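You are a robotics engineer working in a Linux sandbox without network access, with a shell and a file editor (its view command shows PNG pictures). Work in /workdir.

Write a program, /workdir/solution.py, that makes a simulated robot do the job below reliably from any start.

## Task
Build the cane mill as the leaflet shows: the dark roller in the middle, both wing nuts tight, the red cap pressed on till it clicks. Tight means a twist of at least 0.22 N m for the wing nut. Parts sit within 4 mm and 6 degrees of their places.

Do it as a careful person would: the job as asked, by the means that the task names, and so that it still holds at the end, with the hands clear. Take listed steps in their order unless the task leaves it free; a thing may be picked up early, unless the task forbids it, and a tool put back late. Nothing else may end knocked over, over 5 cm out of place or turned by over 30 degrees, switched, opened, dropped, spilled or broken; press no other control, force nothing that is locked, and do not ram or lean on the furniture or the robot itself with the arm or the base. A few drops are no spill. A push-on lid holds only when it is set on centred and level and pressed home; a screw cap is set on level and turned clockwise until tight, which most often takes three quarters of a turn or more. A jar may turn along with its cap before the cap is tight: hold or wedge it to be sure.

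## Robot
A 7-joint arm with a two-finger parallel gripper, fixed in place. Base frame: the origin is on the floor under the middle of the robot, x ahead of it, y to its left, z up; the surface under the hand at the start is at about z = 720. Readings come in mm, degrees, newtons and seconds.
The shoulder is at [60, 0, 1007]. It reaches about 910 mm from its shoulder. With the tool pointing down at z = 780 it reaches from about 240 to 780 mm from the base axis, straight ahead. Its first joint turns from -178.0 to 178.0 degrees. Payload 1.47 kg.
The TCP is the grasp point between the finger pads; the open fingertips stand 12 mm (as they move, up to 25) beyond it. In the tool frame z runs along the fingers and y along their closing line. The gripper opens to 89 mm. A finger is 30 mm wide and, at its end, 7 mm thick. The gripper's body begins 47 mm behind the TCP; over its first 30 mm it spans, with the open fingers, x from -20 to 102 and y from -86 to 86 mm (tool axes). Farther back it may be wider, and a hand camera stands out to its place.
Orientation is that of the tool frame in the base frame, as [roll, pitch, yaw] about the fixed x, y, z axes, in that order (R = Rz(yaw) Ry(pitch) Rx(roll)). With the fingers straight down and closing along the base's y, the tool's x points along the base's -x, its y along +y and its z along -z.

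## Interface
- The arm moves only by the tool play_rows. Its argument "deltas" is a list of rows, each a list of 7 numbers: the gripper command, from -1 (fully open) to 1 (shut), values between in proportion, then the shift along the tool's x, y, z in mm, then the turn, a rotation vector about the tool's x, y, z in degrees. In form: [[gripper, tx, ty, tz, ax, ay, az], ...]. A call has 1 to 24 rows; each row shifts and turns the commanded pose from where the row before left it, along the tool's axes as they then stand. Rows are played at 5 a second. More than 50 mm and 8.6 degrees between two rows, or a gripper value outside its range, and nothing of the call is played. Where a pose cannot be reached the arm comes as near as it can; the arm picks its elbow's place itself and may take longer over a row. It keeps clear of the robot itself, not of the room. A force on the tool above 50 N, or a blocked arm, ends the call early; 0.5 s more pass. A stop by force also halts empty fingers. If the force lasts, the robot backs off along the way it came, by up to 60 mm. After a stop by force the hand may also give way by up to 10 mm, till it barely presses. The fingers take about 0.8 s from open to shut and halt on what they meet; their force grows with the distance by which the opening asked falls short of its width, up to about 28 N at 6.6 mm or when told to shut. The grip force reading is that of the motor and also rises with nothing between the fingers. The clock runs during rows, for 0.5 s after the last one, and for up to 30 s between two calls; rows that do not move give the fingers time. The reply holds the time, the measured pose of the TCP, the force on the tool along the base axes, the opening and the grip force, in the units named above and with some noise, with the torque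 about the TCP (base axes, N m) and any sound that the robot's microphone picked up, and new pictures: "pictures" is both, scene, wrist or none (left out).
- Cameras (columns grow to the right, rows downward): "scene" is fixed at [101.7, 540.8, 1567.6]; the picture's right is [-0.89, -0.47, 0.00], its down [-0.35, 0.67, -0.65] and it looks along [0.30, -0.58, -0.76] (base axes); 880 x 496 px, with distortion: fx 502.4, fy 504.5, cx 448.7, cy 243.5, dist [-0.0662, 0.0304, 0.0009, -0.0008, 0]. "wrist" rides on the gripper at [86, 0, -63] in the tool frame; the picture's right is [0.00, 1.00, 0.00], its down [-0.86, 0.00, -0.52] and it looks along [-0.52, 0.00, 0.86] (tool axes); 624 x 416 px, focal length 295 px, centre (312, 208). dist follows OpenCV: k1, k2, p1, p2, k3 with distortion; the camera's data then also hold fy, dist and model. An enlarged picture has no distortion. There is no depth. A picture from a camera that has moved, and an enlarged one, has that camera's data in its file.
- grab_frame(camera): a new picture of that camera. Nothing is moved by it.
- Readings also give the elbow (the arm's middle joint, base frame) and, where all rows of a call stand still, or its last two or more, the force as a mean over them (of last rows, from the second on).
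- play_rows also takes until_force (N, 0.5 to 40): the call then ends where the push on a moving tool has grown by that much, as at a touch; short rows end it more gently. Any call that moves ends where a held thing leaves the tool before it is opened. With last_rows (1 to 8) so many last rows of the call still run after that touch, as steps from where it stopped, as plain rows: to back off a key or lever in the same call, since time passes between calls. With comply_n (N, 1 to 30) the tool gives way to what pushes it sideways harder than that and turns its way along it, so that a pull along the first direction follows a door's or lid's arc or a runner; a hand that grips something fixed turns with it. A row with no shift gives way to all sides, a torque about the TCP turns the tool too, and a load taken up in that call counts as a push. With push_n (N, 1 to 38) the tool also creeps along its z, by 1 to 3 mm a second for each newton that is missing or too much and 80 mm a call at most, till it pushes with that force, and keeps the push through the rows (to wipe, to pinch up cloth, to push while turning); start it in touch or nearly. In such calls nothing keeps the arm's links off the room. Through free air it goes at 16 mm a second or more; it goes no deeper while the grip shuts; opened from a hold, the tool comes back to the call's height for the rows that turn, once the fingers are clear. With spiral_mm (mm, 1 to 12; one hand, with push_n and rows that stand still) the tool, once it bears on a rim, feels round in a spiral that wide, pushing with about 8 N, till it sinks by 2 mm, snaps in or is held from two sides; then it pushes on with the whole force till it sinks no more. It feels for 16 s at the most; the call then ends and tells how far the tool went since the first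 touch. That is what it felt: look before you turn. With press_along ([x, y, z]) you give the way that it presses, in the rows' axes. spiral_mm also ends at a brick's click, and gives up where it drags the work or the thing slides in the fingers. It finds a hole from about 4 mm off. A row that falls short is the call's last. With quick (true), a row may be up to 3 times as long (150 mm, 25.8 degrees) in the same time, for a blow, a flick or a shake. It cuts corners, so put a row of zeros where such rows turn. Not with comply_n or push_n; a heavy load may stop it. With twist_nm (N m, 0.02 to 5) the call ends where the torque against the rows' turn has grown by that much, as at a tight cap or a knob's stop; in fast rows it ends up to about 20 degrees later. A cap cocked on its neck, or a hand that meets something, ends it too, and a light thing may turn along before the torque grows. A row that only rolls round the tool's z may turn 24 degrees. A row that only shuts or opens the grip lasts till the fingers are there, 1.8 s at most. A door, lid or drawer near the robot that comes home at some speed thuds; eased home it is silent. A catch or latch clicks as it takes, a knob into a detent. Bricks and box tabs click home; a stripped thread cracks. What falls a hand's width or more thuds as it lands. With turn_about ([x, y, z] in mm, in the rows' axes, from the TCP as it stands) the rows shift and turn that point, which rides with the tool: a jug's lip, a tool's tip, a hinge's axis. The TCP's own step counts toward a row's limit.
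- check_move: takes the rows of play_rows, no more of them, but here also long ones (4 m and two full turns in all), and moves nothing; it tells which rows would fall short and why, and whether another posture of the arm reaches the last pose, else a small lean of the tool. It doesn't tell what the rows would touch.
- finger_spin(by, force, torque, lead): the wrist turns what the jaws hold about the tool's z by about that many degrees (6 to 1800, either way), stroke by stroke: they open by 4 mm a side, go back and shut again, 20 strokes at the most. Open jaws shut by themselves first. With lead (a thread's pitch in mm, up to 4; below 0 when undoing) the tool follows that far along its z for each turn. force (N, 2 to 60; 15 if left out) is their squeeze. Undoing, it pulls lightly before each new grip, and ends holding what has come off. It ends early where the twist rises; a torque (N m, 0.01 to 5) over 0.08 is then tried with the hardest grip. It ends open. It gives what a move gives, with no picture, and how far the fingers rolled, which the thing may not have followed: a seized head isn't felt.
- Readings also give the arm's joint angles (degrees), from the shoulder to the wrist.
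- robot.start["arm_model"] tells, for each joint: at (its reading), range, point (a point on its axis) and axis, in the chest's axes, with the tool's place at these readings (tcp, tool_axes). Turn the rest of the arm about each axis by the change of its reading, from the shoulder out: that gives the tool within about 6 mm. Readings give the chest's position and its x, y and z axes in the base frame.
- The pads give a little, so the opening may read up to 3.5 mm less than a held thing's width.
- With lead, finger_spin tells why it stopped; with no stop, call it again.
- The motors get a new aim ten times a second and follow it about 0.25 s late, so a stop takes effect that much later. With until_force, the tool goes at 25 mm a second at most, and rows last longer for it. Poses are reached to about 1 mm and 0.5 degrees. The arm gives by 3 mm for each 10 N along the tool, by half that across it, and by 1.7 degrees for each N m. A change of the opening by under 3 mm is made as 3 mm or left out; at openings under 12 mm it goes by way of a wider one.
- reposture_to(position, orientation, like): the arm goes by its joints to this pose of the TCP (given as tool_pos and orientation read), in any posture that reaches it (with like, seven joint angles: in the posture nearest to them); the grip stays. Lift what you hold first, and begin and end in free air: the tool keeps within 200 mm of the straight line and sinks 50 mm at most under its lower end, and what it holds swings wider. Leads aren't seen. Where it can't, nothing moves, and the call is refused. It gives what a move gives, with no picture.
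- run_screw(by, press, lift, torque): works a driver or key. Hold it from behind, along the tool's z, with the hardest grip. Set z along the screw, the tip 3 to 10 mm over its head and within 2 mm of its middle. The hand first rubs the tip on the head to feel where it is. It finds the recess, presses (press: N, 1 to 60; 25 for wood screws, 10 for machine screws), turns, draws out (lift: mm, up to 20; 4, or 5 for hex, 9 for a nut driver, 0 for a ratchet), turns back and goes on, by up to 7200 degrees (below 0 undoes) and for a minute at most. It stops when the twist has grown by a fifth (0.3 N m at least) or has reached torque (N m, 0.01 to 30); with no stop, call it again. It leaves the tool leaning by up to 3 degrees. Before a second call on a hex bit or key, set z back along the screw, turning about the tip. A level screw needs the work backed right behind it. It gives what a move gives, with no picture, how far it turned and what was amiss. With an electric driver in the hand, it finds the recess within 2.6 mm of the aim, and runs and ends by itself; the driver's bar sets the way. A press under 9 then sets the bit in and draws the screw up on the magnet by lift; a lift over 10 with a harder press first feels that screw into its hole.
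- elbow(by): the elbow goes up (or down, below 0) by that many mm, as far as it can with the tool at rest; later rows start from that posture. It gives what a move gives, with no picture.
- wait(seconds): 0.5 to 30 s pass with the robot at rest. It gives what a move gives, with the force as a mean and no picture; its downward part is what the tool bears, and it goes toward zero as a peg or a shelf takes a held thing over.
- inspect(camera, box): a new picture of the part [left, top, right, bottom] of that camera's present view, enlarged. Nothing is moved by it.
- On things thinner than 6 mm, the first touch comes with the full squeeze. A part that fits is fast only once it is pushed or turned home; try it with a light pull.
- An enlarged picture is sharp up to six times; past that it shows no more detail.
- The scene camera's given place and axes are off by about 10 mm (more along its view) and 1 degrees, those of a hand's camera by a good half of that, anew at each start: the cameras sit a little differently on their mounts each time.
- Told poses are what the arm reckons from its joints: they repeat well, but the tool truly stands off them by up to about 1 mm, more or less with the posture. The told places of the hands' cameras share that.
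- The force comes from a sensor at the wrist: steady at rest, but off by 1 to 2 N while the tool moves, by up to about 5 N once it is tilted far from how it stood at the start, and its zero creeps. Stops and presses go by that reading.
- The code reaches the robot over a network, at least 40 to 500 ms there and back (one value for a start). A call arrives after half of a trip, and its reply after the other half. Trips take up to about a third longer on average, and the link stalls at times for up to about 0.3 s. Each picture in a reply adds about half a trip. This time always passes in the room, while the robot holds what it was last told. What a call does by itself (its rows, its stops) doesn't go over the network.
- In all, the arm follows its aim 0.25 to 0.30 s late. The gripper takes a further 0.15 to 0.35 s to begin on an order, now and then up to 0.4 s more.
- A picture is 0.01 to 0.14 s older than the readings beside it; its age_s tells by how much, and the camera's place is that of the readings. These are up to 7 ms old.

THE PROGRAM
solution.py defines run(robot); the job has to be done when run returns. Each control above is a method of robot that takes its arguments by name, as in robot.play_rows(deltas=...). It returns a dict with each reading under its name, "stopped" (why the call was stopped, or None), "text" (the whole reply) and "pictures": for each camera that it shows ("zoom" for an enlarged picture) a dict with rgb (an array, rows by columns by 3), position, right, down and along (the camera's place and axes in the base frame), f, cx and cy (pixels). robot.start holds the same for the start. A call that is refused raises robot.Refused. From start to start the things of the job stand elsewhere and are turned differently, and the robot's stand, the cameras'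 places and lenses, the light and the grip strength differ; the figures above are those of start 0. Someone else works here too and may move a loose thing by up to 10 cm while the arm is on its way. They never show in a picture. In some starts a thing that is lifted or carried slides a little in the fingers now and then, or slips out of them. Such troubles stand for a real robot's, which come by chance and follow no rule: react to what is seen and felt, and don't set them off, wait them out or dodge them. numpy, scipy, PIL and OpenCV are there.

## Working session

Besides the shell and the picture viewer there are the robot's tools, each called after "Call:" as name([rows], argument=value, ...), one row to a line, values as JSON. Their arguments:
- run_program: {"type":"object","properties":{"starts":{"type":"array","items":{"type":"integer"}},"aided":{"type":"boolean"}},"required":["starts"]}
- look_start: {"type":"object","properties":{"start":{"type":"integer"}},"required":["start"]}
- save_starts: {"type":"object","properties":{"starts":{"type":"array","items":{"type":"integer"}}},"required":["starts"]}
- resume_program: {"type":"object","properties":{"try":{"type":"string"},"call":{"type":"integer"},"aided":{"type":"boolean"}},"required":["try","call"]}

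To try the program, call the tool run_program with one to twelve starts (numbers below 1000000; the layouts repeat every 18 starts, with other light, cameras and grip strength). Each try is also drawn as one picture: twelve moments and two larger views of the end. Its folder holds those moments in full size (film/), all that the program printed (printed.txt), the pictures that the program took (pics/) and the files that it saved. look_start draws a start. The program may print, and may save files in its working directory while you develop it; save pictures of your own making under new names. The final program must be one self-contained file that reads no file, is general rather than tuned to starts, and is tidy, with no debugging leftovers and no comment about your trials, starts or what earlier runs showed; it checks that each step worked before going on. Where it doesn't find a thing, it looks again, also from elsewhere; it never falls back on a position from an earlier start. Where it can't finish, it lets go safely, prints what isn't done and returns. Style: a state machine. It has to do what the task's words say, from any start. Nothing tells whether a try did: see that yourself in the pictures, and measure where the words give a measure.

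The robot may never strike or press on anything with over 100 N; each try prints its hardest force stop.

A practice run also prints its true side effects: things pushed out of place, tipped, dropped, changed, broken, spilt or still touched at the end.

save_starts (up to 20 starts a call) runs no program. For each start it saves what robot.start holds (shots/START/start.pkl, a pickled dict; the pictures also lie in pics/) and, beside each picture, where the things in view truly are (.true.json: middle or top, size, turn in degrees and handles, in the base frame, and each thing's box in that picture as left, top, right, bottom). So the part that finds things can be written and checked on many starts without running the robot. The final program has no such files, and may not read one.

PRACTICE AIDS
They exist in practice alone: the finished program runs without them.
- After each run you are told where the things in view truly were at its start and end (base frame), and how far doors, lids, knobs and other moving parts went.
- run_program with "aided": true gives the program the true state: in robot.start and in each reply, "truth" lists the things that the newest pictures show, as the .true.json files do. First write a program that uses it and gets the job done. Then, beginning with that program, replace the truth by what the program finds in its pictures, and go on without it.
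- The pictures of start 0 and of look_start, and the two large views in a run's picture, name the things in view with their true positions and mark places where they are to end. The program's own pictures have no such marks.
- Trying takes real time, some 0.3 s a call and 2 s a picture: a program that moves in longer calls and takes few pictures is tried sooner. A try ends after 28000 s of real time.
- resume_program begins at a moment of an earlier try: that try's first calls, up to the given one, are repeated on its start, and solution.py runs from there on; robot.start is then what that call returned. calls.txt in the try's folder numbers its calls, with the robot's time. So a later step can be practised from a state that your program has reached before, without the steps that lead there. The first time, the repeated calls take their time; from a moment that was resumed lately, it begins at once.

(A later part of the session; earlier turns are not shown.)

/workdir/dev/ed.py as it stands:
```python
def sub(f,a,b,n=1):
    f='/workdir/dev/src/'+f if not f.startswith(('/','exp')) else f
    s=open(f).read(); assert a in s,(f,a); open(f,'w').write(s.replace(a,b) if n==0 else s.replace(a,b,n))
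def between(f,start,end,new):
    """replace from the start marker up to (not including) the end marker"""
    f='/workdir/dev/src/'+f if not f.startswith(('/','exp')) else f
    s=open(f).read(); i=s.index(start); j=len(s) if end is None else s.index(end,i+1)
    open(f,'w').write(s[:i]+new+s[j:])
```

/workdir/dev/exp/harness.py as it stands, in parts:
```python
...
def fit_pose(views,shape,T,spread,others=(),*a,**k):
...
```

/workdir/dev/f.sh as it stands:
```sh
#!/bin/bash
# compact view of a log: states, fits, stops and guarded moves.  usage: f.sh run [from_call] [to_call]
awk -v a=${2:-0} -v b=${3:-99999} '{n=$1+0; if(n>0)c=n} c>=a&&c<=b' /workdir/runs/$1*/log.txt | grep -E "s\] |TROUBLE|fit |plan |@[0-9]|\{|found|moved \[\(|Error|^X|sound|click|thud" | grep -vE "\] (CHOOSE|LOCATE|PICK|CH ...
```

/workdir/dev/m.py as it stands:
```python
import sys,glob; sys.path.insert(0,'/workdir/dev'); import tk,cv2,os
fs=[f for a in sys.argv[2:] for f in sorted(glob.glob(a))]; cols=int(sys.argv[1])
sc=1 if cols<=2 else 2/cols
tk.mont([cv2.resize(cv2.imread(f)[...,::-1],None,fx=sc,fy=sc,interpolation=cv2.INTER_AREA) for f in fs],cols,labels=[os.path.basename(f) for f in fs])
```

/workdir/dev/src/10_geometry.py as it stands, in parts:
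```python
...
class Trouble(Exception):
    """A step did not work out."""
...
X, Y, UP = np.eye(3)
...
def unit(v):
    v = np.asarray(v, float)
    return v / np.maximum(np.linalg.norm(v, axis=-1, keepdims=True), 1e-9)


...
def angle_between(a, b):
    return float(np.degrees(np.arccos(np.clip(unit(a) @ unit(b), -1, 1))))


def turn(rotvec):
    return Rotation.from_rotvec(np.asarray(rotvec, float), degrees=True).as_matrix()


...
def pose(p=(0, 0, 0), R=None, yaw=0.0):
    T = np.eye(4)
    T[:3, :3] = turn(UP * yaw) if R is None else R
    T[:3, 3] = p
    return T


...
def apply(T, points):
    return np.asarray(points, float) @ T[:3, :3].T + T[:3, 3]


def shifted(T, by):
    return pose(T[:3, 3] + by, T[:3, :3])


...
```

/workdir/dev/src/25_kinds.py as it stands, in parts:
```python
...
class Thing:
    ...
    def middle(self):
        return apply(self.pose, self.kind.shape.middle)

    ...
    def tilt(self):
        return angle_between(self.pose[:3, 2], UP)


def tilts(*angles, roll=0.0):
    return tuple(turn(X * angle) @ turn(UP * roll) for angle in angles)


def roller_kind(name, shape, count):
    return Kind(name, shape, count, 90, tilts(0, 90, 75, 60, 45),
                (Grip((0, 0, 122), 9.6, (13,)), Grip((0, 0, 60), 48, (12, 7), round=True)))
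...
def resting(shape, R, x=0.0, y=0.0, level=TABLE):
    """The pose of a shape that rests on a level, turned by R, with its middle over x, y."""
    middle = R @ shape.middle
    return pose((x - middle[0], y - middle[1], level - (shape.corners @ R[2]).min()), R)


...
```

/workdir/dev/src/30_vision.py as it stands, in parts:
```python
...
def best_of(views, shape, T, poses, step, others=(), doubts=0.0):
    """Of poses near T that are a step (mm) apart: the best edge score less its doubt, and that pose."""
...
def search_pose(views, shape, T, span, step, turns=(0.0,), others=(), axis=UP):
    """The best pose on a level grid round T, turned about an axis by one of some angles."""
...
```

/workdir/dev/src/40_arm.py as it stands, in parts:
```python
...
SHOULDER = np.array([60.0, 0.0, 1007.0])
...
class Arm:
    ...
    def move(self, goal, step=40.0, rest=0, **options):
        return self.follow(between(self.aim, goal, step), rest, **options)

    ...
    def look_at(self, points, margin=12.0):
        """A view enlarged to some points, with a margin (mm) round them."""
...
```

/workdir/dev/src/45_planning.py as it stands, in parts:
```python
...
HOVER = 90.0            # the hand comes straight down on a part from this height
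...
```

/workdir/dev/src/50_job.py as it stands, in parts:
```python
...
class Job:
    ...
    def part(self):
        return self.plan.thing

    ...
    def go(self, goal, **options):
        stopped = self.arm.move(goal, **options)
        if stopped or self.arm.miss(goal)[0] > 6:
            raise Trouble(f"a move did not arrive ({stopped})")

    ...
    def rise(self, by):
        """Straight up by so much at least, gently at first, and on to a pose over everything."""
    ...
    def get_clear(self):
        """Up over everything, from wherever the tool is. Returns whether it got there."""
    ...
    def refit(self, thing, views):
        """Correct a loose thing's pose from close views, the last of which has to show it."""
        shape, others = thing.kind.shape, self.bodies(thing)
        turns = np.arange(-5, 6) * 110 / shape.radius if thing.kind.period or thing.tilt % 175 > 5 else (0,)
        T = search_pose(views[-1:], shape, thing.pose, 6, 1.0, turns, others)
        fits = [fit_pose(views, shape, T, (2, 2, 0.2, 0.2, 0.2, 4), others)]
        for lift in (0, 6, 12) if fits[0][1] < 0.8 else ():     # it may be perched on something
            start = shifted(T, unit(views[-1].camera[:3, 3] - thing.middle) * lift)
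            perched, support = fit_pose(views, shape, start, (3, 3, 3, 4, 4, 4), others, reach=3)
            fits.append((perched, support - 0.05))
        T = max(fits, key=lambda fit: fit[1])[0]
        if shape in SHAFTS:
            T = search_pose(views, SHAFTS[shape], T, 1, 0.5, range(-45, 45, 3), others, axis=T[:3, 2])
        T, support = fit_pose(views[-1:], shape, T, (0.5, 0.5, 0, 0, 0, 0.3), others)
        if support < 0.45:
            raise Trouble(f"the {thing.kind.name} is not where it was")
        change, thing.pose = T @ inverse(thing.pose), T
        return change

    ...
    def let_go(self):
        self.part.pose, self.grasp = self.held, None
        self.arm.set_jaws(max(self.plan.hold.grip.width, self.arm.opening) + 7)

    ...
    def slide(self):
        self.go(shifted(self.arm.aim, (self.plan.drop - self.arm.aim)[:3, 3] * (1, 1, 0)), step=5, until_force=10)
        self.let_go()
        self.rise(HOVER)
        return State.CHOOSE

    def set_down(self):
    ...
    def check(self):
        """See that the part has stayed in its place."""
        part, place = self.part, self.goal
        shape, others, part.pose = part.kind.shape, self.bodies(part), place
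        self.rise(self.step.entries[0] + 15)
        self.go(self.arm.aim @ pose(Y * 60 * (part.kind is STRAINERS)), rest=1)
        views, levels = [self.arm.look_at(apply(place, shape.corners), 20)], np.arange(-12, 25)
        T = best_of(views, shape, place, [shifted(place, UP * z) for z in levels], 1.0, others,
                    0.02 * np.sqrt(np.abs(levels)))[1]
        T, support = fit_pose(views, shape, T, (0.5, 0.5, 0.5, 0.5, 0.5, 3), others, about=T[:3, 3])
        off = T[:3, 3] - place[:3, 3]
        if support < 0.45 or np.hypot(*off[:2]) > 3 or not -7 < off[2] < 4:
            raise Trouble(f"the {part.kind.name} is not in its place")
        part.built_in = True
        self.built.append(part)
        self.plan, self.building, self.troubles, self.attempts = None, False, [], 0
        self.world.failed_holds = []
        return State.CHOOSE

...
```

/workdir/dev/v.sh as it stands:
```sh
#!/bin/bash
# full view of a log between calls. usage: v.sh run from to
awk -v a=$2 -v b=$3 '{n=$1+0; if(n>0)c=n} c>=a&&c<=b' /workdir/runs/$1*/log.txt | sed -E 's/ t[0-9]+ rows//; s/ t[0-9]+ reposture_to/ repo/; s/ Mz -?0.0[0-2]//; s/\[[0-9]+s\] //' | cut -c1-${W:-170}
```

```bash
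cd /workdir/dev; W=175; export W; ./v.sh 027_start38 666 682; echo; ./v.sh 027_start47 436 462 | grep -v "rows [0-9]*r z-\?[0-9]* -> at"; echo; ./v.sh 027_start53 404 430| grep -v "rows [0-9]*r z-\?[0-9]* -> at"; echo; ./v.sh 027_start51 700 724| grep -v "rows [0-9]*r z-\?[0-9]* -> at"
```

```text
  666 fit wing_nut s 0.79 d(tool) [0.2 1.2 -0.2] rot [-0.1 -0. 0.1]
  666 fit wing_nut s 0.81 d(tool) [-0.3 -0. -1.4] rot [0.5 0.9 0.2]
  666 fit wing_nut s 0.80 d(tool) [0.7 -0.2 4.4] rot [0.6 1. 0.2]
  666 fit wing_nut s 0.48 d(tool) [0.5 -0.4 4.9] rot [1.6 0.8 -0.]
  666 fit wing_nut s 0.82 d(tool) [-0.2 0.1 0.] rot [-0. 0. -0.1]
666 PICK left wing nut
  667 3r z0 -> at [363.8 113.6 835.1] e[0.3 -0.4 0.1] F [0. -0.3 -0.9] w 58.90 
  668 1r z-0 -> at [364.3 112.9 836.3] e[0.2 -0.3 0.8] F [0. -0.3 -0.9] w 58.90 
  669 13r z90 {uf: 8} -> at [364.5 113. 745.5] e[0.4 -0.1 0.] F [0.4 -0.5 -0.8] w 58.90 
  670 3r z0 -> at [364.4 113. 745.6] e[0.3 -0.1 0.1] F [0.2 -0.5 -0.6] w 43.50 
  671 10r z-253 -> part [-196.4 43.4 263.6] yaw 90.3 tilt 90.0 e[0. 0.1 0.9] F [0. -0.3 -0.9] w 43.50 
671 SET_DOWN left wing nut
672 reposture_to REFUSED it found no way there; nothing moved
  673 24r z62 -> part [-173.5 239.8 258.3] yaw -45.1 tilt 30.0 e[0.1 -0.5 0.4] F [0.1 -0.3 -1.9] w 43.50 
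  674 1r z0 -> part [-173.5 239.7 258.2] yaw -45.1 tilt 30.1 e[0.1 -0.5 0.3] F [0.1 -0.4 -1.9] w 43.50 
  675 9r z116 -> part [-173.2 239.6 24.9] yaw -45.1 tilt 30.0 e[0.4 -0.7 -0.1] F [0.1 -0.2 -2.1] w 43.50 
  676 fit wing_nut s 0.91 d(tool) [0.3 -1. -0.9] rot [0.1 -0.3 0.1]
  677 1r z6 -> part [-173.5 240.3 13.2] yaw -45.1 tilt 29.9 e[0.1 0.1 0.5] F [-0.1 -0.3 -1.8] w 43.50 
  678 10r z5 {uf: 3} -> part [-173.6 240. 5.6] yaw -45.0 tilt 29.9 F [0.1 -0.2 -1.] w 43.50 @7: touch
  679 3r z0 -> at [402.3 307.3 749.6] e[0. -0.2 0.1] F [-0. -0.4 -1.4] w 50.50 
679 TROUBLE in set_down: there is no free way for the arm
679 RECOVER left wing nut
  680 24r z-116 {uf: 10} -> at [402.8 307.9 983.2] e[0.5 0.4 -0.3] F [0. -0.5 -1.8] w 50.50 
  681 1r z-5 {uf: 10} -> at [402.9 307.9 993.1] e[0.7 0.4 -0.2] F [0.2 -0.4 -1.7] w 50.50 
681 SEARCH left wing nut
  682 3r z0 -> at [402.8 307.9 993.] e[0.6 0.4 -0.3] F [0.2 -0.5 -1.6] w 88.70 

  437 review bush0.87 cran0.89 moved []
  438 repo -> at [480.5 161.8 997.4] F [-0.4 0. 0.] w 88.80 
  439 7r z156 -> at [480.9 161.4 841.] e[-0.1 -0. 0.1] F [0. 0.1 -0.2] w 88.80 
  440 fit bush s 0.83 d(tool) [-0.7 -0.6 0.] rot [-0.7 0.5 2.1]
  440 fit bush s 0.84 d(tool) [0.2 0.1 0.] rot [-0. 0. 0.]
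440 PICK right upper bush
  441 3r z0 -> at [481. 161.5 841.2] e[0. 0.1 0.3] F [-0.3 -0. 0.] w 48.40 
  442 1r z0 -> at [481. 161.4 841.1] e[0.6 -0.4 0.3] F [0. -0.1 0.3] w 48.40 
  443 13r z90 {uf: 8} -> at [480.5 161.9 750.7] e[0.2 0.2 -0.1] F [-0.1 0. 0.2] w 48.40 
  444 3r z0 -> at [480.4 161.9 750.8] e[0.1 0.2 0.] F [-0.2 -0.2 0.3] w 0.00 
  445 3r z0 -> at [480.5 161.9 750.8] e[0.2 0.2 0.] F [-0.2 -0.2 0.3] w 48.00 
445 TROUBLE in pick: the bush is not between the fingers
445 RECOVER right upper bush
  446 10r z-246 -> at [480.7 161.9 998.] e[0.4 0.2 0.7] F [-0.4 0.3 -0.1] w 48.00 
446 SEARCH right upper bush
  447 3r z0 -> at [480.7 162. 997.7] e[0.4 0.3 0.4] F [-0.2 0.1 0.2] w 88.80 
  448 repo -> at [366. 252.6 993.6] F [-0.1 -0.6 0.] Mz 0.07 w 88.80 
  451 repo -> at [535.6 183.5 993.4] F [-0.3 -0.1 0.3] w 88.80 
  454 repo -> at [455.2 18. 993.1] F [0. -0.2 0.5] Mz 0.03 w 88.80 
  456 review cran0.89 moved []
  found [bush [570.1 167.9 732.2]@2 s0.83] missing [] leads []
456 CHOOSE right upper bush
  plan bush [570.1 167.9 732.2]@2 build=True g0 hc1.8 c2.0 lean 2/0 spin -10/12 to [629.5 -181.2 882.9]
456 LOCATE right upper bush
  457 repo -> at [566.5 232.8 993.3] F [-0.3 -0.2 0.3] w 88.80 
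  459 review bush0.79 rack0.95 moved []
  460 repo -> at [570.1 169.3 999.1] F [-0.2 0.2 0.1] w 88.80 
  461 7r z152 -> at [569.7 169.3 845.8] e[-0.2 0.5 -0.2] F [0.1 0.2 -0.] w 88.80 
  462 fit bush s 0.76 d(tool) [0.2 0. 0.1] rot [0.1 -0. 0.2]
  462 fit bush s 0.81 d(tool) [-0.8 -0.4 1.1] rot [1.3 -0.4 2.7]
  462 fit bush s 0.81 d(tool) [-4.7 -1. 4.9] rot [1.2 -0.6 3.2]
  462 fit bush s 0.74 d(tool) [-8.2 -1.6 8.4] rot [1. -0.6 3.6]
  462 fit bush s 0.83 d(tool) [0. 0. 0.] rot [-0. 0. -0.]
462 PICK right upper bush

  404 3r z0 -> at [530.4 -80.9 997.3] e[0.1 -0.2 -0.] F [-0.5 -0.6 0.2] w 88.30 
  405 repo -> at [529. 275.4 993.7] F [-0.4 -0.3 0.4] w 88.30 
  407 review bush0.86 bush0.94 rack0.95 moved []
  408 repo -> at [538.8 209.8 997.2] F [-0.7 -0.5 0.3] w 88.30 
  409 7r z156 -> at [538.8 210. 840.6] e[-0.1 -0. -0.3] F [-0.3 -0.5 -0.1] w 88.30 
  410 fit bush s 0.81 d(tool) [-0.5 -0. -0.2] rot [-0.2 -0.1 0.6]
  410 fit bush s 0.85 d(tool) [0. 0. 0.] rot [0. -0. 0.]
410 PICK middle upper bush
  411 3r z0 -> at [538.9 210. 840.9] e[0. -0. 0.] F [-0.7 -0.5 0.3] w 47.20 
  412 1r z0 -> at [538.9 210. 840.9] e[0.6 0.2 0.] F [-0.6 -0.3 0.7] w 47.20 
  413 13r z90 {uf: 8} -> at [538.1 210. 751.2] e[-0.2 0.2 0.3] F [-0.7 -0.5 0.1] w 47.20 
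  414 3r z0 -> at [538. 209.9 751.] e[-0.3 0.1 0.1] F [-0.6 -0.6 0.4] w 0.00 
  415 3r z0 -> at [538. 209.9 751.] e[-0.3 0.1 0.1] F [-0.6 -0.6 0.4] w 47.70 
415 TROUBLE in pick: the bush is not between the fingers
415 RECOVER middle upper bush
  416 10r z-246 -> at [538.2 209.7 997.9] e[-0.1 -0.1 0.6] F [-0.6 -0.5 0.1] w 47.70 
416 SEARCH middle upper bush
  417 3r z0 -> at [538.2 209.8 997.6] e[-0.1 -0. 0.3] F [-0.6 -0.7 0.2] w 88.80 
  418 repo -> at [411.5 292.6 993.7] F [-0.4 -0.7 0.3] Mz 0.09 w 88.80 
  421 repo -> at [565. 221.8 993.4] F [-0.2 -0.6 0.3] Mz 0.04 w 88.80 
  424 repo -> at [512.4 60.6 993.5] F [0.3 -0.9 -0.2] Mz 0.09 w 88.80 
  426 review bush0.83 rack0.95 moved []
  found [bush [521.6 278.6 731.5]@0 s0.78] missing [] leads []
426 CHOOSE middle upper bush
  plan bush [521.6 278.6 731.5]@0 build=True g0 hc1.8 c1.8 lean 0/0 spin 1/5 to [530.3 -80.6 882.9]
426 LOCATE middle upper bush
  427 repo -> at [569.1 231.8 992.8] F [-0.5 -0.5 0.2] w 88.80 
  429 review bush0.90 bush0.92 rack0.95 moved []
  430 repo -> at [521.2 278.4 998.3] F [-0.5 -0.5 0.5] w 88.80 

  701 review gear0.83 cran0.90 moved []
  702 repo -> at [221.1 -396.5 996.6] F [0.4 -0.6 -0.3] w 88.80 
  703 7r z149 -> at [220.9 -395.9 847.7] e[-0.1 0.3 -0.2] F [0.4 -1. -0.6] w 88.80 
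  704 fit gear s 0.76 d(tool) [0.1 -0.6 -0.4] rot [0.1 0.1 -0.1]
  704 fit gear s 0.76 d(tool) [0.9 0.9 -0.6] rot [0.3 0.2 -0.1]
  704 fit gear s 0.75 d(tool) [-2.7 -1.8 3.1] rot [0.3 0.2 -0.1]
  704 fit gear s 0.29 d(tool) [-1.7 -1.1 2.] rot [0.7 0. 0.3]
  704 fit gear s 0.84 d(tool) [0. -0.2 -0.] rot [-0. 0. -0.]
704 PICK middle gear
  705 3r z0 -> at [220.9 -396. 847.9] e[-0.1 0.2 0.] F [0.3 -0.7 -0.3] w 43.30 
  706 1r z-0 -> at [221.8 -396.6 847.9] e[0. -0.7 -0.3] F [0.5 -0.5 -0.4] w 43.30 
  707 13r z90 {uf: 8} -> at [221.7 -395.7 757.8] e[-0.1 0.2 -0.4] F [0.5 -0.6 -0.3] w 43.30 
  708 3r z0 -> at [221.7 -395.7 758.] e[-0.1 0.2 -0.2] F [0.4 -0.7 -0.3] w 0.00 
  709 3r z0 -> at [221.7 -395.7 758.] e[-0.1 0.2 -0.2] F [0.4 -0.7 -0.3] w 42.40 
709 TROUBLE in pick: the gear is not between the fingers
709 RECOVER middle gear
  710 10r z-239 -> at [221.8 -395.9 997.4] e[-0. 0.1 0.1] F [0.2 -0.4 -0.4] w 42.40 
710 SEARCH middle gear
  711 3r z0 -> at [221.8 -395.9 997.3] e[-0. 0.1 0.] F [0.1 -0.4 -0.3] w 88.80 
  712 repo -> at [314.4 -296.6 993.3] F [-0.2 0.7 -0.4] Mz 0.03 w 88.80 
  715 repo -> at [243.7 -451.2 993.5] F [0.2 -0.4 0.1] w 88.80 
  718 repo -> at [85.7 -389.9 993.2] F [0.6 0.1 -0.2] Mz -0.06 w 88.80 
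  720 review gear0.70 cran0.88 moved []
  found [gear [239.7 -445.4 731.]@0 s0.82] missing [] leads []
720 CHOOSE middle gear
  plan gear [239.7 -445.4 731.]@0 build=True g0 hc0.0 c0.0 lean 0/0 spin -10/28 to [478.9 -128.9 898.4]
720 LOCATE middle gear
  721 repo -> at [187.4 -485.5 993.1] F [0.2 -0.3 0.1] w 88.80 
  723 review gear0.82 cran0.86 moved []
  724 repo -> at [239.5 -445.3 997.2] F [0.6 -0.4 -1.2] w 88.80 
```

```bash
cd /workdir/dev; export W=175; ./f.sh 027_start51 825 915; echo; ./f.sh 027_start53 870 925; ls ../runs/027_start51/ov_08[3-9]* ../runs/027_start51/ov_09* ../runs/027_start53/ov_08[7-9]* ../runs/027_start53/ov_09* | xargs -n1 basename | tr '\n' ' '
```

```text
  827 fit crank s 0.73 d(tool) [0.5 -0.2 -0.2]
  827 fit crank s 0.80 d(tool) [0.3 0.6 -0.7]
  827 fit crank s 0.67 d(tool) [-1.7 -3.2 1.2]
  827 fit crank s 0.44 d(tool) [-1.1 -2. 0.8]
  827 fit crank s 0.80 d(tool) [-0.1 -0.1 -0.]
832 [2646s] SEAT crank
  835 fit crank s 0.85 d(tool) [-0.2 -0.1 -0.1]
  836 fit x s 0.89 d(tool) [1.1 0.1 -0.1]
  838 12r z28 {uf: 6} -> part [1.6 -0.5 175.5] yaw -179.7 tilt 0.2 F [-0.1 -0.8 0.] Mz -0.01 w 23.90 @10: touch
  839 5r z8 {uf: 9} -> part [1.5 -0.5 175.2] yaw -179.7 tilt 0.3 F [-0.3 -0.7 -1.2] Mz 0.00 w 23.90 @3: touch
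  840 5r z0 {push_n: 9, spiral_mm: 2.5, press_along: [0.0013948132805603555, -0.0008749777220279956, 0.9999986444540303]} -> part [-3.4 0.6 162.9] yaw 179.6 tilt 1.5 F [-0.7 -
  841 2r z0 {uf: 6} -> part [-3.5 0.5 162.9] yaw 179.6 tilt 1.5 e[-0.1 -0.1 0.] F [1.3 -0.6 -0.2] Mz -0.01 w 23.90 
  843 7r z10 {uf: 6} -> part [-0.3 -0.2 163.1] yaw -179.9 tilt 0.4 F [-0.2 -0.4 -0.3] Mz -0.01 w 23.90 @5: touch
  847 fit crank s 0.75 d(tool) [-0.3 -1. -4.7]
847 TROUBLE in check: the crank is not in its place
847 [2769s] RECOVER crank
848 [2770s] SEARCH crank
  found [crank [432.4 -127.8 910.9]@4 s0.80] missing [] leads []
  plan crank [432.4 -127.8 910.9]@4 build=True g0 hc0.0 c0.6 lean 4/0 spin -16/-17 to [478.9 -128.9 910.]
  864 fit crank s 0.80 d(tool) [-0.2 0. -0.]
  864 fit crank s 0.80 d(tool) [0.1 0.1 0.]
869 [2821s] SEAT crank
  872 fit crank s 0.84 d(tool) [-0.3 -0.6 0.8]
  873 fit x s 0.87 d(tool) [-0.8 -0.5 -0.1]
  875 12r z28 {uf: 6} -> part [-0.2 0.1 175.3] yaw -180.0 tilt 0.2 F [0.3 -0.8 -0.2] Mz -0.01 w 23.90 @10: touch
  876 5r z8 {uf: 9} -> part [-0.2 0. 174.8] yaw -180.0 tilt 0.2 F [-0.1 -0.8 -1.4] Mz -0.02 w 23.90 @3: touch
  877 5r z0 {push_n: 9, spiral_mm: 2.5, press_along: [0.003317829562657568, 0.00033227498098150954, 0.9999944407847128]} -> part [-0.1 0.1 162.7] yaw -179.4 tilt 0.2 F [-0.3 -
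  878 2r z0 {uf: 6} -> part [-0. 0.1 162.7] yaw -179.3 tilt 0.2 e[0.1 0. 0.] F [-4.7 0.5 8.6] Mz -0.04 w 23.90 
  880 5r z10 {uf: 6} -> part [0.1 0.5 162.8] yaw 179.2 tilt 0.2 F [-0.7 -0.3 0.6] Mz -0.01 w 23.90 @2: touch
  884 fit crank s 0.47 d(tool) [-0.3 -0.5 -3.9]
884 TROUBLE in check: the crank is not in its place
884 [3007s] RECOVER crank
885 [3009s] SEARCH crank
  found [crank [433. -127. 910.9]@4 s0.83] missing [] leads []
  plan crank [433. -127. 910.9]@4 build=True g0 hc0.0 c0.6 lean 4/0 spin -16/-17 to [478.9 -128.9 910.]
  901 fit crank s 0.76 d(tool) [-0.1 -0.1 0.1]
  901 fit crank s 0.76 d(tool) [-0.7 -0.3 1.1]
  901 fit crank s 0.69 d(tool) [-3.8 -0.3 3.]
  901 fit crank s 0.47 d(tool) [-3. -1. 4.1]
  901 fit crank s 0.81 d(tool) [0.1 0. 0.]
906 [3061s] SEAT crank
  909 fit crank s 0.90 d(tool) [0. -0.7 -0.2]
  910 fit x s 0.85 d(tool) [-0.2 -0.6 -0.1]
  912 12r z28 {uf: 6} -> part [0.4 0.3 175.1] yaw 178.3 tilt 0.1 F [-0.1 -0.3 -0.9] Mz -0.01 w 23.90 @10: touch
  913 5r z8 {uf: 9} -> part [0.3 -0. 168.3] yaw 178.3 tilt 0.1 e[0.5 -0.6 0.8] F [-0.1 -0.6 -0.7] Mz -0.01 w 23.90 
  915 8r z10 {uf: 6} -> part [0. -0. 162.7] yaw 179.8 tilt 0.1 F [0. -0.1 0.4] Mz -0.02 w 23.90 @6: touch

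872 [2595s] SEAT crank
  875 fit crank s 0.85 d(tool) [0.1 0.6 -0.5]
  876 fit x s 0.91 d(tool) [0. 0.3 -0.1]
  878 12r z28 {uf: 6} -> part [0.2 -0.3 175.3] yaw -180.0 tilt 0.2 F [-1.2 0.1 0.3] Mz 0.00 w 24.00 @10: touch
  879 5r z8 {uf: 9} -> part [0.4 -0.4 175.5] yaw -180.0 tilt 0.2 F [-1.2 0.4 0.3] Mz 0.01 w 24.00 @3: touch
  880 5r z0 {push_n: 9, spiral_mm: 2.5, press_along: [-0.0005253039169049541, 0.0013956217985725832, 0.9999988881471772]} -> part [-0.6 -0.1 162.3] yaw -179.9 tilt 0.1 F [-2. 
  881 2r z0 {uf: 6} -> part [-0.6 -0.1 162.3] yaw -179.9 tilt 0.1 e[0. 0. 0.] F [-0.9 0.1 0.6] Mz 0.00 w 24.00 
  883 7r z10 {uf: 6} -> part [-0.4 0.3 162.] yaw -179.9 tilt 0.1 F [-0.9 0.2 0.4] Mz -0.01 w 24.00 @6: touch
  887 fit crank s 0.81 d(tool) [-0.3 0.3 -4.7]
887 TROUBLE in check: the crank is not in its place
887 [2675s] RECOVER crank
888 [2676s] SEARCH crank
  found [crank [484.6 -81.3 910.1]@5 s0.89] missing [] leads []
  plan crank [484.6 -81.3 910.1]@5 build=True g0 hc0.0 c0.7 lean 5/0 spin -10/-10 to [530.3 -80.6 910.]
  904 fit crank s 0.86 d(tool) [-0.2 -0.2 -0.1]
  904 fit crank s 0.86 d(tool) [-0. 0.1 -0.]
909 [2721s] SEAT crank
  912 fit crank s 0.82 d(tool) [0.2 0.9 -1.2]
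  913 fit x s 0.88 d(tool) [0.3 0.6 -0.1]
  915 12r z28 {uf: 6} -> part [0.1 -0.2 167.8] yaw -179.8 tilt 0.2 e[-0.1 0.3 0.3] F [-0.2 0.2 -0.5] Mz 0.01 w 24.00 
  917 8r z10 {uf: 6} -> part [0.6 -0.2 163.6] yaw -179.8 tilt 0.2 F [-0.4 0.2 0.6] Mz 0.01 w 24.00 @5: touch
  921 fit crank s 0.79 d(tool) [-0.1 0. -3.6]
  plan red cap [311.1 -297.5 726.2]@0 build=True g0 hc0.0 c0.0 lean 0/0 spin -4/5 to [530.3 -80.6 928.9]
ov_0835_crank.jpg ov_0836_x.jpg ov_0847_crank.jpg ov_0864_crank.jpg ov_0872_crank.jpg ov_0873_x.jpg ov_0884_crank.jpg ov_0901_crank.jpg ov_0909_crank.jpg ov_0910_x.jpg ov_0919_crank.jpg ov_0926_red_cap.jpg ov_0934_red_cap.jpg ov_0949_red_cap.jpg ov_0875_crank.jpg ov_0876_x.jpg ov_0887_crank.jpg ov_0904_crank.jpg ov_0912_crank.jpg ov_0913_x.jpg ov_0921_crank.jpg ov_0928_red_cap.jpg ov_0936_red_cap.jpg ov_0948_red_cap.jpg 
```

```bash
cd /workdir/dev; ls ../runs/027_start51/film | tr '\n' ' '; python m.py 3 '../runs/027_start51/ov_0847*' '../runs/027_start51/ov_0884*' '../runs/027_start51/ov_0919*' '../runs/027_start53/ov_0887*' '../runs/027_start53/ov_0921*' '../runs/027_start53/ov_0948*'; for r in 38 45 47 52; do grep -E "fit (crank|red_cap)" ../runs/027_start$r/log.txt | tail -8 | grep -E "crank" | tail -1;  grep -E "fit (red_cap)" ../runs/027_start$r/log.txt | tail -1; done
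```

```text
00_0s.png 01_58s.png 02_130s.png 03_204s.png 04_286s.png 05_470s.png 06_649s.png 07_939s.png 08_1104s.png 09_1368s.png 10_1600s.png 11_1925s.png   965 fit crank s 0.81 d(tool) [-0. 0.3 -1.9] rot [0.2 0.1 -0.7]
  992 fit red_cap s 0.96 d(tool) [-0.1 -0.1 -2.6] rot [-0. -0.4 0.8]
  812 fit crank s 0.79 d(tool) [-0. 0.6 -1.5] rot [0. 0.2 -1.1]
  839 fit red_cap s 0.99 d(tool) [0.3 -0.6 0.2] rot [-0.4 0.6 0.4]
  809 fit crank s 0.79 d(tool) [0.1 0.4 -0.7] rot [-0.2 0. -0.4]
  836 fit red_cap s 0.97 d(tool) [-0. -0.1 -2.3] rot [0.2 -0.1 -0.9]
  729 fit crank s 0.82 d(tool) [0.1 0.3 -1.8] rot [0.1 0.1 0.]
  756 fit red_cap s 0.97 d(tool) [-0.2 0.2 -3.3] rot [0.1 -0.3 -0.3]
```

View /tmp/a.png

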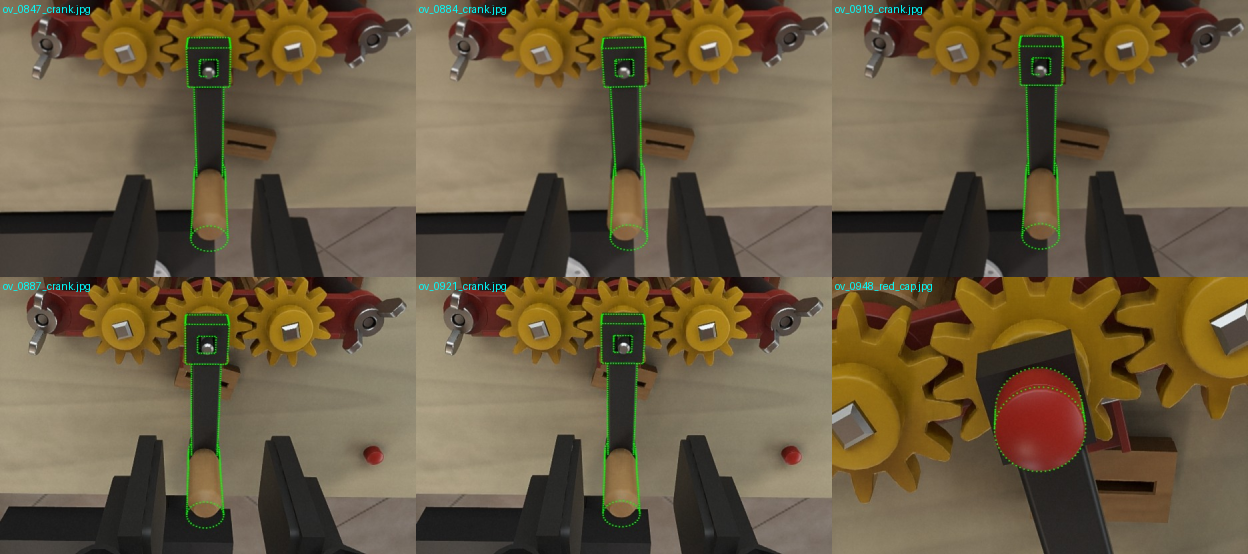

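```bash
cd /workdir/dev; cp -r src /tmp/src_v6; python - <<'E'
from ed import *
between('50_job.py','''        self.go(self.arm.aim @ pose(Y * 60''','''            raise Trouble(f"the {part.kind.name} is not in its place")''','''        corners, levels = apply(place, shape.corners), np.arange(-12, 25)
        views = [arm.look_at(corners, 20)]
        arm.move(arm.aim @ pose(Y * np.copysign(60, (SHOULDER - arm.aim[:3, 3]) @ arm.aim[:3, 1])), rest=2)
        views.append(arm.look_at(corners, 20))
        T = best_of(views, shape, place, [shifted(place, UP * z) for z in levels], 1.5, others,
                    0.02 * np.sqrt(np.abs(levels)))[1]
        T, support = fit_pose(views, shape, T, (1, 1, 1, 1.5, 1.5, 3), others, reach=3, about=T[:3, 3])
        off = T[:3, 3] - place[:3, 3]
        if support < 0.45 or np.hypot(*off[:2]) > 4 or not -7 < off[2] < 4:
''')
sub('50_job.py','''        part, place = self.part, self.goal
''','''        arm, part, place = self.arm, self.part, self.goal
''')
sub('50_job.py','''        self.let_go()
        self.rise(HOVER)
        if self.part.tilt < 5:''','''        self.let_go()
        if not self.get_clear():
            raise Trouble("the way up was stopped")
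        if self.part.tilt < 5:''')
sub('50_job.py','''        T = search_pose(views[-1:], shape, thing.pose, 6, 1.0, turns, others)
        fits = [fit_pose(views, shape, T, (2, 2, 0.2, 0.2, 0.2, 4), others)]
''','''        T = search_pose(views[-1:], shape, thing.settled(), 6, 1.0, turns, others)
        fits = [fit_pose(views, shape, T, (2, 2, 0.2, 0.2, 0.2, 4), others)]
''')
sub('25_kinds.py','''        return angle_between(self.pose[:3, 2], UP)
''','''        return angle_between(self.pose[:3, 2], UP)

    def settled(self):
        """Its pose on the table, if that is much like its pose; else its pose."""
        error = min((self.tilt - angle_between(R[:, 2], UP) for R in self.kind.rests), key=abs)
        R = turn(unit(np.cross(self.pose[:3, 2], UP)) * error) @ self.pose[:3, :3]
        T = resting(self.kind.shape, R, *self.middle[:2])
        return T if abs(error) < 8 and abs(apply(T, self.kind.shape.middle)[2] - self.middle[2]) < 3 else self.pose
''')
E
python dbuild.py 99
```

```text
2248 lines
```

Call:
run_program(starts=[54,55,57,58,59,60,61,62,64,66,67,68])

```text
start 54: the simulator could not run this start; take another

start 55: the simulator could not run this start; take another

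start 57: the simulator could not run this start; take another

start 58: the simulator could not run this start; take another

start 59: the simulator could not run this start; take another

start 60: the simulator could not run this start; take another

start 61: the simulator could not run this start; take another

start 62: the program ran to its end; ended at 2529 s after 1044 calls; force stops 1, the hardest at 57 N; side effects: none; picture: runs/028_start62/film.png
truly, at the start (base frame, mm): pale roller middle [358.0, 536.0, 786.0], turned 158.0 degrees; brass bush middle [601.0, 556.0, 731.0], turned 172.0 degrees; brass bush middle [333.0, 226.0, 731.0], turned -110.0 degrees; brass bush middle [235.0, 338.0, 731.0], turned -17.0 degrees; black pillar middle [266.0, -429.0, 757.0], turned -24.0 degrees; brass bush middle [573.0, 143.0, 731.0], turned -14.0 degrees; brass bush middle [393.0, 441.0, 731.0], turned -110.0 degrees; brass bush middle [697.0, 352.0, 731.0], turned 34.0 degrees; dark king roller middle [354.0, 299.0, 798.0], turned 51.0 degrees; red head beam middle [412.0, -197.0, 726.0], turned -61.0 degrees; yellow gear middle [572.0, -429.0, 731.0], turned 89.0 degrees; yellow gear middle [544.0, -147.0, 731.0], turned -170.0 degrees; black pillar middle [276.0, -300.0, 757.0], turned 118.0 degrees; yellow gear middle [623.0, -263.0, 731.0], turned -168.0 degrees; mill crank middle [384.0, 14.0, 751.0], turned 109.0 degrees; juice strainer middle [316.0, 95.0, 744.0], turned -86.0 degrees
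truly, at the end (base frame, mm): pale roller middle [480.0, 121.0, 818.0], turned -165.0 degrees; brass bush middle [480.0, 18.0, 849.0], turned -179.0 degrees; black pillar middle [480.0, -36.0, 801.0], turned 142.0 degrees; dark king roller middle [480.0, 70.0, 830.0], turned -1.0 degrees; red head beam middle [480.0, 70.0, 845.0], turned 90.0 degrees; yellow gear middle [480.0, 70.0, 871.0], turned 89.0 degrees; yellow gear middle [480.0, 121.0, 871.0], turned -75.0 degrees; black pillar middle [480.0, 176.0, 801.0], turned -128.0 degrees; yellow gear middle [480.0, 18.0, 871.0], turned 104.0 degrees; mill crank middle [436.0, 70.0, 912.0], turned 179.0 degrees; juice strainer middle [430.0, 69.0, 765.0], turned -90.0 degrees; pale roller middle [480.0, 18.0, 818.0], turned -162.0 degrees; wing nut middle [480.0, -36.0, 864.0], turned -25.0 degrees; wing nut middle [480.0, 176.0, 864.0], turned -176.0 degrees; red shaft cap middle [480.0, 70.0, 906.0], turned -149.0 degrees; strainer holder middle [315.0, 95.0, 728.0], turned -86.0 degrees
built 20 calls 1044 real 5563s cpu 312s

start 64: the simulator could not run this start; take another

start 66: the program ran to its end; ended at 2273 s after 1092 calls; force stops 0; side effects: none; picture: runs/028_start66/film.png
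truly, at the start (base frame, mm): pale roller middle [501.0, 432.0, 786.0], turned -17.0 degrees; brass bush middle [429.0, 183.0, 731.0], turned -97.0 degrees; brass bush middle [435.0, 101.0, 731.0], turned 148.0 degrees; brass bush middle [375.0, 46.0, 731.0], turned 104.0 degrees; black pillar middle [462.0, -75.0, 757.0], turned -21.0 degrees; brass bush middle [486.0, 196.0, 731.0], turned -135.0 degrees; brass bush middle [503.0, 297.0, 731.0], turned -121.0 degrees; brass bush middle [413.0, 377.0, 731.0], turned 168.0 degrees; dark king roller middle [683.0, -64.0, 798.0], turned 141.0 degrees; red head beam middle [469.0, -325.0, 726.0], turned 65.0 degrees; yellow gear middle [647.0, -404.0, 731.0], turned 92.0 degrees; yellow gear middle [691.0, -238.0, 731.0], turned -89.0 degrees; black pillar middle [662.0, -170.0, 757.0], turned 147.0 degrees; yellow gear middle [336.0, -275.0, 731.0], turned -65.0 degrees; mill crank middle [347.0, -98.0, 751.0], turned -98.0 degrees; juice strainer middle [455.0, -2.0, 744.0], turned -102.0 degrees
truly, at the end (base frame, mm): pale roller middle [581.0, 71.0, 818.0], turned -166.0 degrees; black pillar middle [581.0, -86.0, 801.0], turned -56.0 degrees; brass bush middle [581.0, 71.0, 849.0], turned -126.0 degrees; dark king roller middle [580.0, 20.0, 830.0], turned -178.0 degrees; red head beam middle [580.0, 20.0, 845.0], turned -90.0 degrees; yellow gear middle [580.0, -32.0, 871.0], turned 15.0 degrees; yellow gear middle [580.0, 20.0, 871.0], turned -88.0 degrees; black pillar middle [581.0, 126.0, 801.0], turned -141.0 degrees; yellow gear middle [581.0, 71.0, 871.0], turned -80.0 degrees; mill crank middle [535.0, 19.0, 912.0], turned -178.0 degrees; juice strainer middle [531.0, 20.0, 765.0], turned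 -90.0 degrees; pale roller middle [580.0, -31.0, 818.0], turned -165.0 degrees; wing nut middle [580.0, -86.0, 864.0], turned -46.0 degrees; wing nut middle [580.0, 126.0, 864.0], turned 174.0 degrees; red shaft cap middle [580.0, 20.0, 906.0], turned -22.0 degrees; strainer holder middle [455.0, -2.0, 728.0], turned -102.0 degrees
built 20 calls 1092 real 5683s cpu 496s

start 67: the simulator could not run this start; take another

start 68: the simulator could not run this start; take another
```

```bash
awk 'NR%6==1' /tmp/mem.txt | head -40 | tr '\n' ';'; echo; ls -d /workdir/runs/028*; for r in /workdir/runs/028*; do echo $r $(ls $r | wc -l) $(tail -1 $r/log.txt 2>/dev/null | cut -c1-80); done; df -h /workdir /tmp | cat; du -sh /workdir/runs
```

```text
16:09:17 377 1 0.10;16:22:33 3491 37 40.13;16:25:36 3795 33 14.58;16:28:38 3954 33 15.47;16:34:11 2758 21 11.33;16:37:12 1268 9 1.57;16:40:12 1266 9 0.64;16:43:13 1269 9 0.65;16:46:13 1271 9 0.11;16:49:13 1279 9 0.37;16:52:14 1269 9 0.06;16:55:14 1264 9 0.04;16:58:14 1268 9 0.18;17:01:15 1274 9 0.19;17:04:15 1287 9 0.62;17:07:15 1297 9 0.22;17:10:15 1307 9 0.95;17:13:16 1305 9 0.29;17:16:16 1305 9 0.29;17:19:16 1309 9 0.37;17:22:16 1307 9 0.14;17:25:17 1295 9 0.08;17:28:17 1299 9 0.00;17:31:17 1295 9 0.24;17:34:17 1292 9 0.08;17:37:18 1295 9 1.10;17:40:18 1291 9 0.10;17:43:18 1281 9 0.06;17:46:18 370 2 0.00;17:49:18 362 1 0.10;
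/workdir/runs/028_start54
/workdir/runs/028_start55
/workdir/runs/028_start57
/workdir/runs/028_start58
/workdir/runs/028_start59
/workdir/runs/028_start60
/workdir/runs/028_start61
/workdir/runs/028_start62
/workdir/runs/028_start64
/workdir/runs/028_start66
/workdir/runs/028_start67
/workdir/runs/028_start68
/workdir/runs/028_start54 6 60 t51 rows 2r z-60 -> at [563.2 -76.1 980.3] e[-0.4 0.3 0.3] F [-0.3 0.2 -0.2
/workdir/runs/028_start55 6 45 t48 rows 2r z0 -> at [513.7 -123.9 980.1] e[-0. -0. 0.1] F [0.1 -0.1 0.] Mz
/workdir/runs/028_start57 6 49 t52 rows 3r z60 -> at [516.6 -85.2 920.2] e[0.5 -0.3 0.2] F [-0.1 -0.1 -0.2
/workdir/runs/028_start58 6 60 t58 rows 2r z-60 -> at [464.1 69.6 979.7] e[-0.2 0.1 -0.3] F [-0.1 -0.4 -0.
/workdir/runs/028_start59 6 60 t67 rows 2r z-60 -> at [508.7 -27.1 980.2] e[-0.3 -0.5 0.2] F [-0.2 0. -0.7
/workdir/runs/028_start60 6 60 t59 rows 2r z-60 -> at [460.6 -29.7 980.6] e[-0.2 -0. 0.6] F [0. -0.1 0.3]
/workdir/runs/028_start61 6 60 t67 rows 2r z-60 -> at [511.7 12.5 979.7] e[-0.5 0.4 -0.3] F [-0.3 0.2 0.2]
/workdir/runs/028_start62 135 1044 [5563s] CHOOSE red cap
/workdir/runs/028_start64 6 60 t53 rows 2r z-60 -> at [456.7 20.6 980.2] e[-0.3 0.5 0.2] F [0.4 0. 0.] Mz
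/workdir/runs/028_start66 139 1092 [5683s] CHOOSE red cap
/workdir/runs/028_start67 5 38 t24 reposture_to -> at [424.9 -104.8 1099.8] F [-0.6 0.1 0.] Mz 0.02 w 88.8
/workdir/runs/028_start68 6 60 t90 rows 2r z-60 -> at [512.3 -27.6 980.] e[-0.4 -0.3 0.] F [0.2 -0.1 -0.4]
Filesystem      Size  Used Avail Use% Mounted on
/dev/vda        252G  5.5G   76G   7% /
/dev/vda        252G  5.5G   76G   7% /
3.3G	/workdir/runs
```

```bash
cd /workdir/runs; for r in 028_start62 028_start66; do echo "== $r"; grep -E "TROUBLE|thud|moved \[\(|SLIDE|build=False|found" $r/log.txt | cut -c1-170; done; cat 028_start62/stops.txt | grep -v "changed by as much" | cut -c1-200 | grep -v -E "torque|sank|twist"
```

```text
== 028_start62
  found 22 min 0.83 missing [] leads []
  245 t568 reposture_to -> part [-56.1 -368.3 254.8] yaw 153.2 tilt 0.7 F [7.7 7.4 2.2] Mz 0.02 w 0.00 heard: thud | stopped: the held thing left the tool
245 TROUBLE in seat: a move over the table was stopped (the held thing left the tool; the commanded pose is now the measured one)
  found [pillar [336.4 -403.1 732.4]@90 s0.95] missing [] leads []
  plan pillar [336.4 -403.1 732.4]@90 build=False g0 hc3.6 c10.0 lean 57/33 spin 99/6 to [344.7 -394.8 785.7]
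  plan bush [697.9 351.3 731.5]@0 build=False g0 hc0.0 c1.3 lean 10/10 spin 44/-6 to [335.2 378.4 750.7]
  plan bush [601.5 556.2 731.5]@0 build=False g0 hc0.0 c2.5 lean 20/20 spin 0/-36 to [336.3 376.1 750.1]
  plan wing nut [232.2 171.8 729.3]@90 build=False g1 hc2.0 c7.0 lean 0/60 spin -162/-6 to [331.2 371.5 748.9]
488 reposture_to REFUSED it found no way there; nothing moved
  489 t1163 rows 24r z73 -> part [-155.4 215.4 264.1] yaw 38.9 tilt 82.5 F [-0.7 -0.6 0.8] Mz -0.04 w 18.90 heard: thud | stops so far: 1, the hardest at 57 N | @13: the 
489 TROUBLE in set_down: a move over the table was stopped (stopped in row 13: the held thing left the tool; the commanded pose is now the measured one)
  found [] missing [wing nut] leads [array([180., 392., 735.]), array([180., 352., 735.])]
  found [] missing [wing nut] leads [array([564., 476., 723.]), array([576., 368., 723.])]
  found [] missing [wing nut] leads [array([576., 368., 723.]), array([812., 268., 723.]), array([772., 264., 723.])]
  found [wing nut [285.1 191.1 729.4]@90 s0.81] missing [] leads []
  plan wing nut [285.1 191.1 729.4]@90 build=False g3 hc2.0 c6.2 lean 0/60 spin 133/-2 to [330.6 371.8 748.9]
  581 t1350 rows 10r z-253 -> part [-194.7 132.7 211.7] yaw 176.7 tilt 90.1 F [-1.1 -0.7 0.2] Mz -0.01 w 3.50 heard: thud | stops so far: 1, the hardest at 57 N | @8: the
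581 TROUBLE in pick: the way up was stopped (stopped in row 8: the held thing left the tool; the commanded pose is now the measured one)
  found [] missing [wing nut] leads [array([180., 352., 741.]), array([180., 392., 729.])]
  found [] missing [wing nut] leads [array([564., 476., 723.]), array([516., 476., 753.])]
  found [] missing [wing nut] leads [array([516., 476., 753.]), array([816., 256., 723.]), array([776., 256., 723.])]
  found [wing nut [289. 200.9 732.1]@0 s0.85] missing [] leads []
  plan wing nut [616.6 285.4 729.3]@90 build=False g1 hc2.0 c2.5 lean 0/0 spin -127/-6 to [332.8 374.3 745.]
  found [wing nut [339. 379.6 729.4]@90 s0.83] missing [] leads []
  plan wing nut [339. 379.6 729.4]@90 build=False g2 hc3.6 c7.3 lean 57/3 spin -7/5 to [341.8 386.6 756.2]
777 reposture_to REFUSED it found no way there; nothing moved
  found [wing nut [341.9 391.4 732.1]@0 s0.84] missing [] leads []
  883 t2128 rows 11r z-253 -> part [56.5 -468.8 254.] yaw 89.4 tilt 0.1 F [-0.9 -0.5 0.4] Mz 0.01 w 0.00 heard: thud | stops so far: 1, the hardest at 57 N | @11: the hel
883 TROUBLE in pick: the way up was stopped (stopped in row 11: the held thing left the tool; the commanded pose is now the measured one)
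  found [gear [571.7 -427.1 731.]@0 s0.95] missing [] leads []
  plan crank [383.5 14. 750.]@0 build=False g1 hc2.0 c2.7 lean 0/0 spin -129/-3 to [489.3 -273.5 776.1]
== 028_start66
  found 21 min 0.78 missing [wing nut] leads [array([828., -580., 735.]), array([824., -164., 723.])]
  found [] missing [wing nut] leads [array([824., -164., 723.]), array([584., -580., 741.]), array([848., -184., 849.])]
  found [] missing [wing nut] leads [array([584., -580., 741.]), array([464., -580., 735.]), array([916., 608., 741.])]
  found [] missing [wing nut] leads [array([464., -580., 735.]), array([916., 608., 741.])]
  found [] missing [wing nut] leads [array([916., 608., 741.]), array([280., -432., 729.]), array([280., -536., 723.])]
  found [] missing [wing nut] leads [array([280., -432., 729.]), array([280., -536., 723.]), array([892., 232., 723.]), array([860., 256., 909.])]
  found [] missing [wing nut] leads [array([280., -536., 723.]), array([892., 232., 723.]), array([860., 256., 909.])]
  found [] missing [wing nut] leads []
  plan wing nut [374.4 110.8 729.3]@90 build=False g1 hc3.2 c9.6 lean 10/50 spin 166/9 to [415.8 290.3 753.1]
475 reposture_to REFUSED it found no way there; nothing moved
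  found [wing nut [419.2 292.5 732.1]@0 s0.80] missing [wing nut] leads [array([544., 616., 741.]), array([496., 80., 723.])]
  found [] missing [wing nut] leads [array([496., 80., 723.]), array([280., 472., 723.]), array([904., 232., 723.])]
  found [wing nut [507.5 -5.6 748.5]@92 s0.61] missing [] leads []
588 TROUBLE in choose: the wing nut cannot be taken
  found [] missing [wing nut] leads [array([280., 420., 735.]), array([288., 372., 735.])]
  found [] missing [wing nut] leads [array([288., 372., 735.]), array([660., 424., 723.]), array([676., 312., 723.])]
  found [] missing [wing nut] leads [array([660., 424., 723.]), array([676., 312., 723.]), array([676., 416., 723.]), array([672., 308., 723.])]
  found [] missing [wing nut] leads [array([884., 236., 723.]), array([840., -580., 723.])]
  found [] missing [wing nut] leads [array([840., -580., 723.])]
  found [] missing [wing nut] leads [array([552., -580., 741.]), array([592., -580., 723.])]
  found [] missing [wing nut] leads [array([832., -196., 855.]), array([812., -156., 723.])]
  found [] missing [wing nut] leads []
702 TROUBLE in choose: no wing nut was found
  found [wing nut [667.8 50.3 729.3]@90 s0.80] missing [] leads []
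  plan wing nut [667.8 50.3 729.3]@90 build=False g4 hc4.1 c6.2 lean 10/10 spin 36/38 to [434.8 295.8 748.9]
  found [wing nut [429. 296.1 729.4]@90 s0.84] missing [] leads []
  plan wing nut [429. 296.1 729.4]@90 build=False g2 hc2.0 c6.1 lean 0/60 spin 123/5 to [416.8 290.1 748.9]
785 TROUBLE in pick: the wing nut is not between the fingers
  found [wing nut [443.3 354.9 728.5]@119 s0.80] missing [] leads []
  plan wing nut [443.3 354.9 728.5]@119 build=False g1 hc4.8 c7.6 lean 4/33 spin 138/-6 to [424.7 295.2 749.6]
  found [wing nut [424. 299.1 729.4]@90 s0.80] missing [] leads []
  plan wing nut [424. 299.1 729.4]@90 build=False g3 hc3.6 c7.3 lean 57/3 spin -7/-2 to [431.6 301.3 756.2]
836 reposture_to REFUSED it found no way there; nothing moved
  found [wing nut [433.5 302.7 732.1]@0 s0.82] missing [] leads []
922 TROUBLE in tighten: the wing nut jammed on its stud
  found [wing nut [580. -85.5 863.4]@0 s0.86] missing [] leads []
162 stopped in row 3: the held thing left the tool; the commanded pose is now the measured one
245 the held thing left the tool; the commanded pose is now the measured one
419 stopped in row 6: the force on the tool passed its limit at 57 N (the readings are from after the stop); the commanded pose is now the measured one
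489 stopped in row 13: the held thing left the tool; the commanded pose is now the measured one
581 stopped in row 8: the held thing left the tool; the commanded pose is now the measured one
883 stopped in row 11: the held thing left the tool; the commanded pose is now the measured one
```

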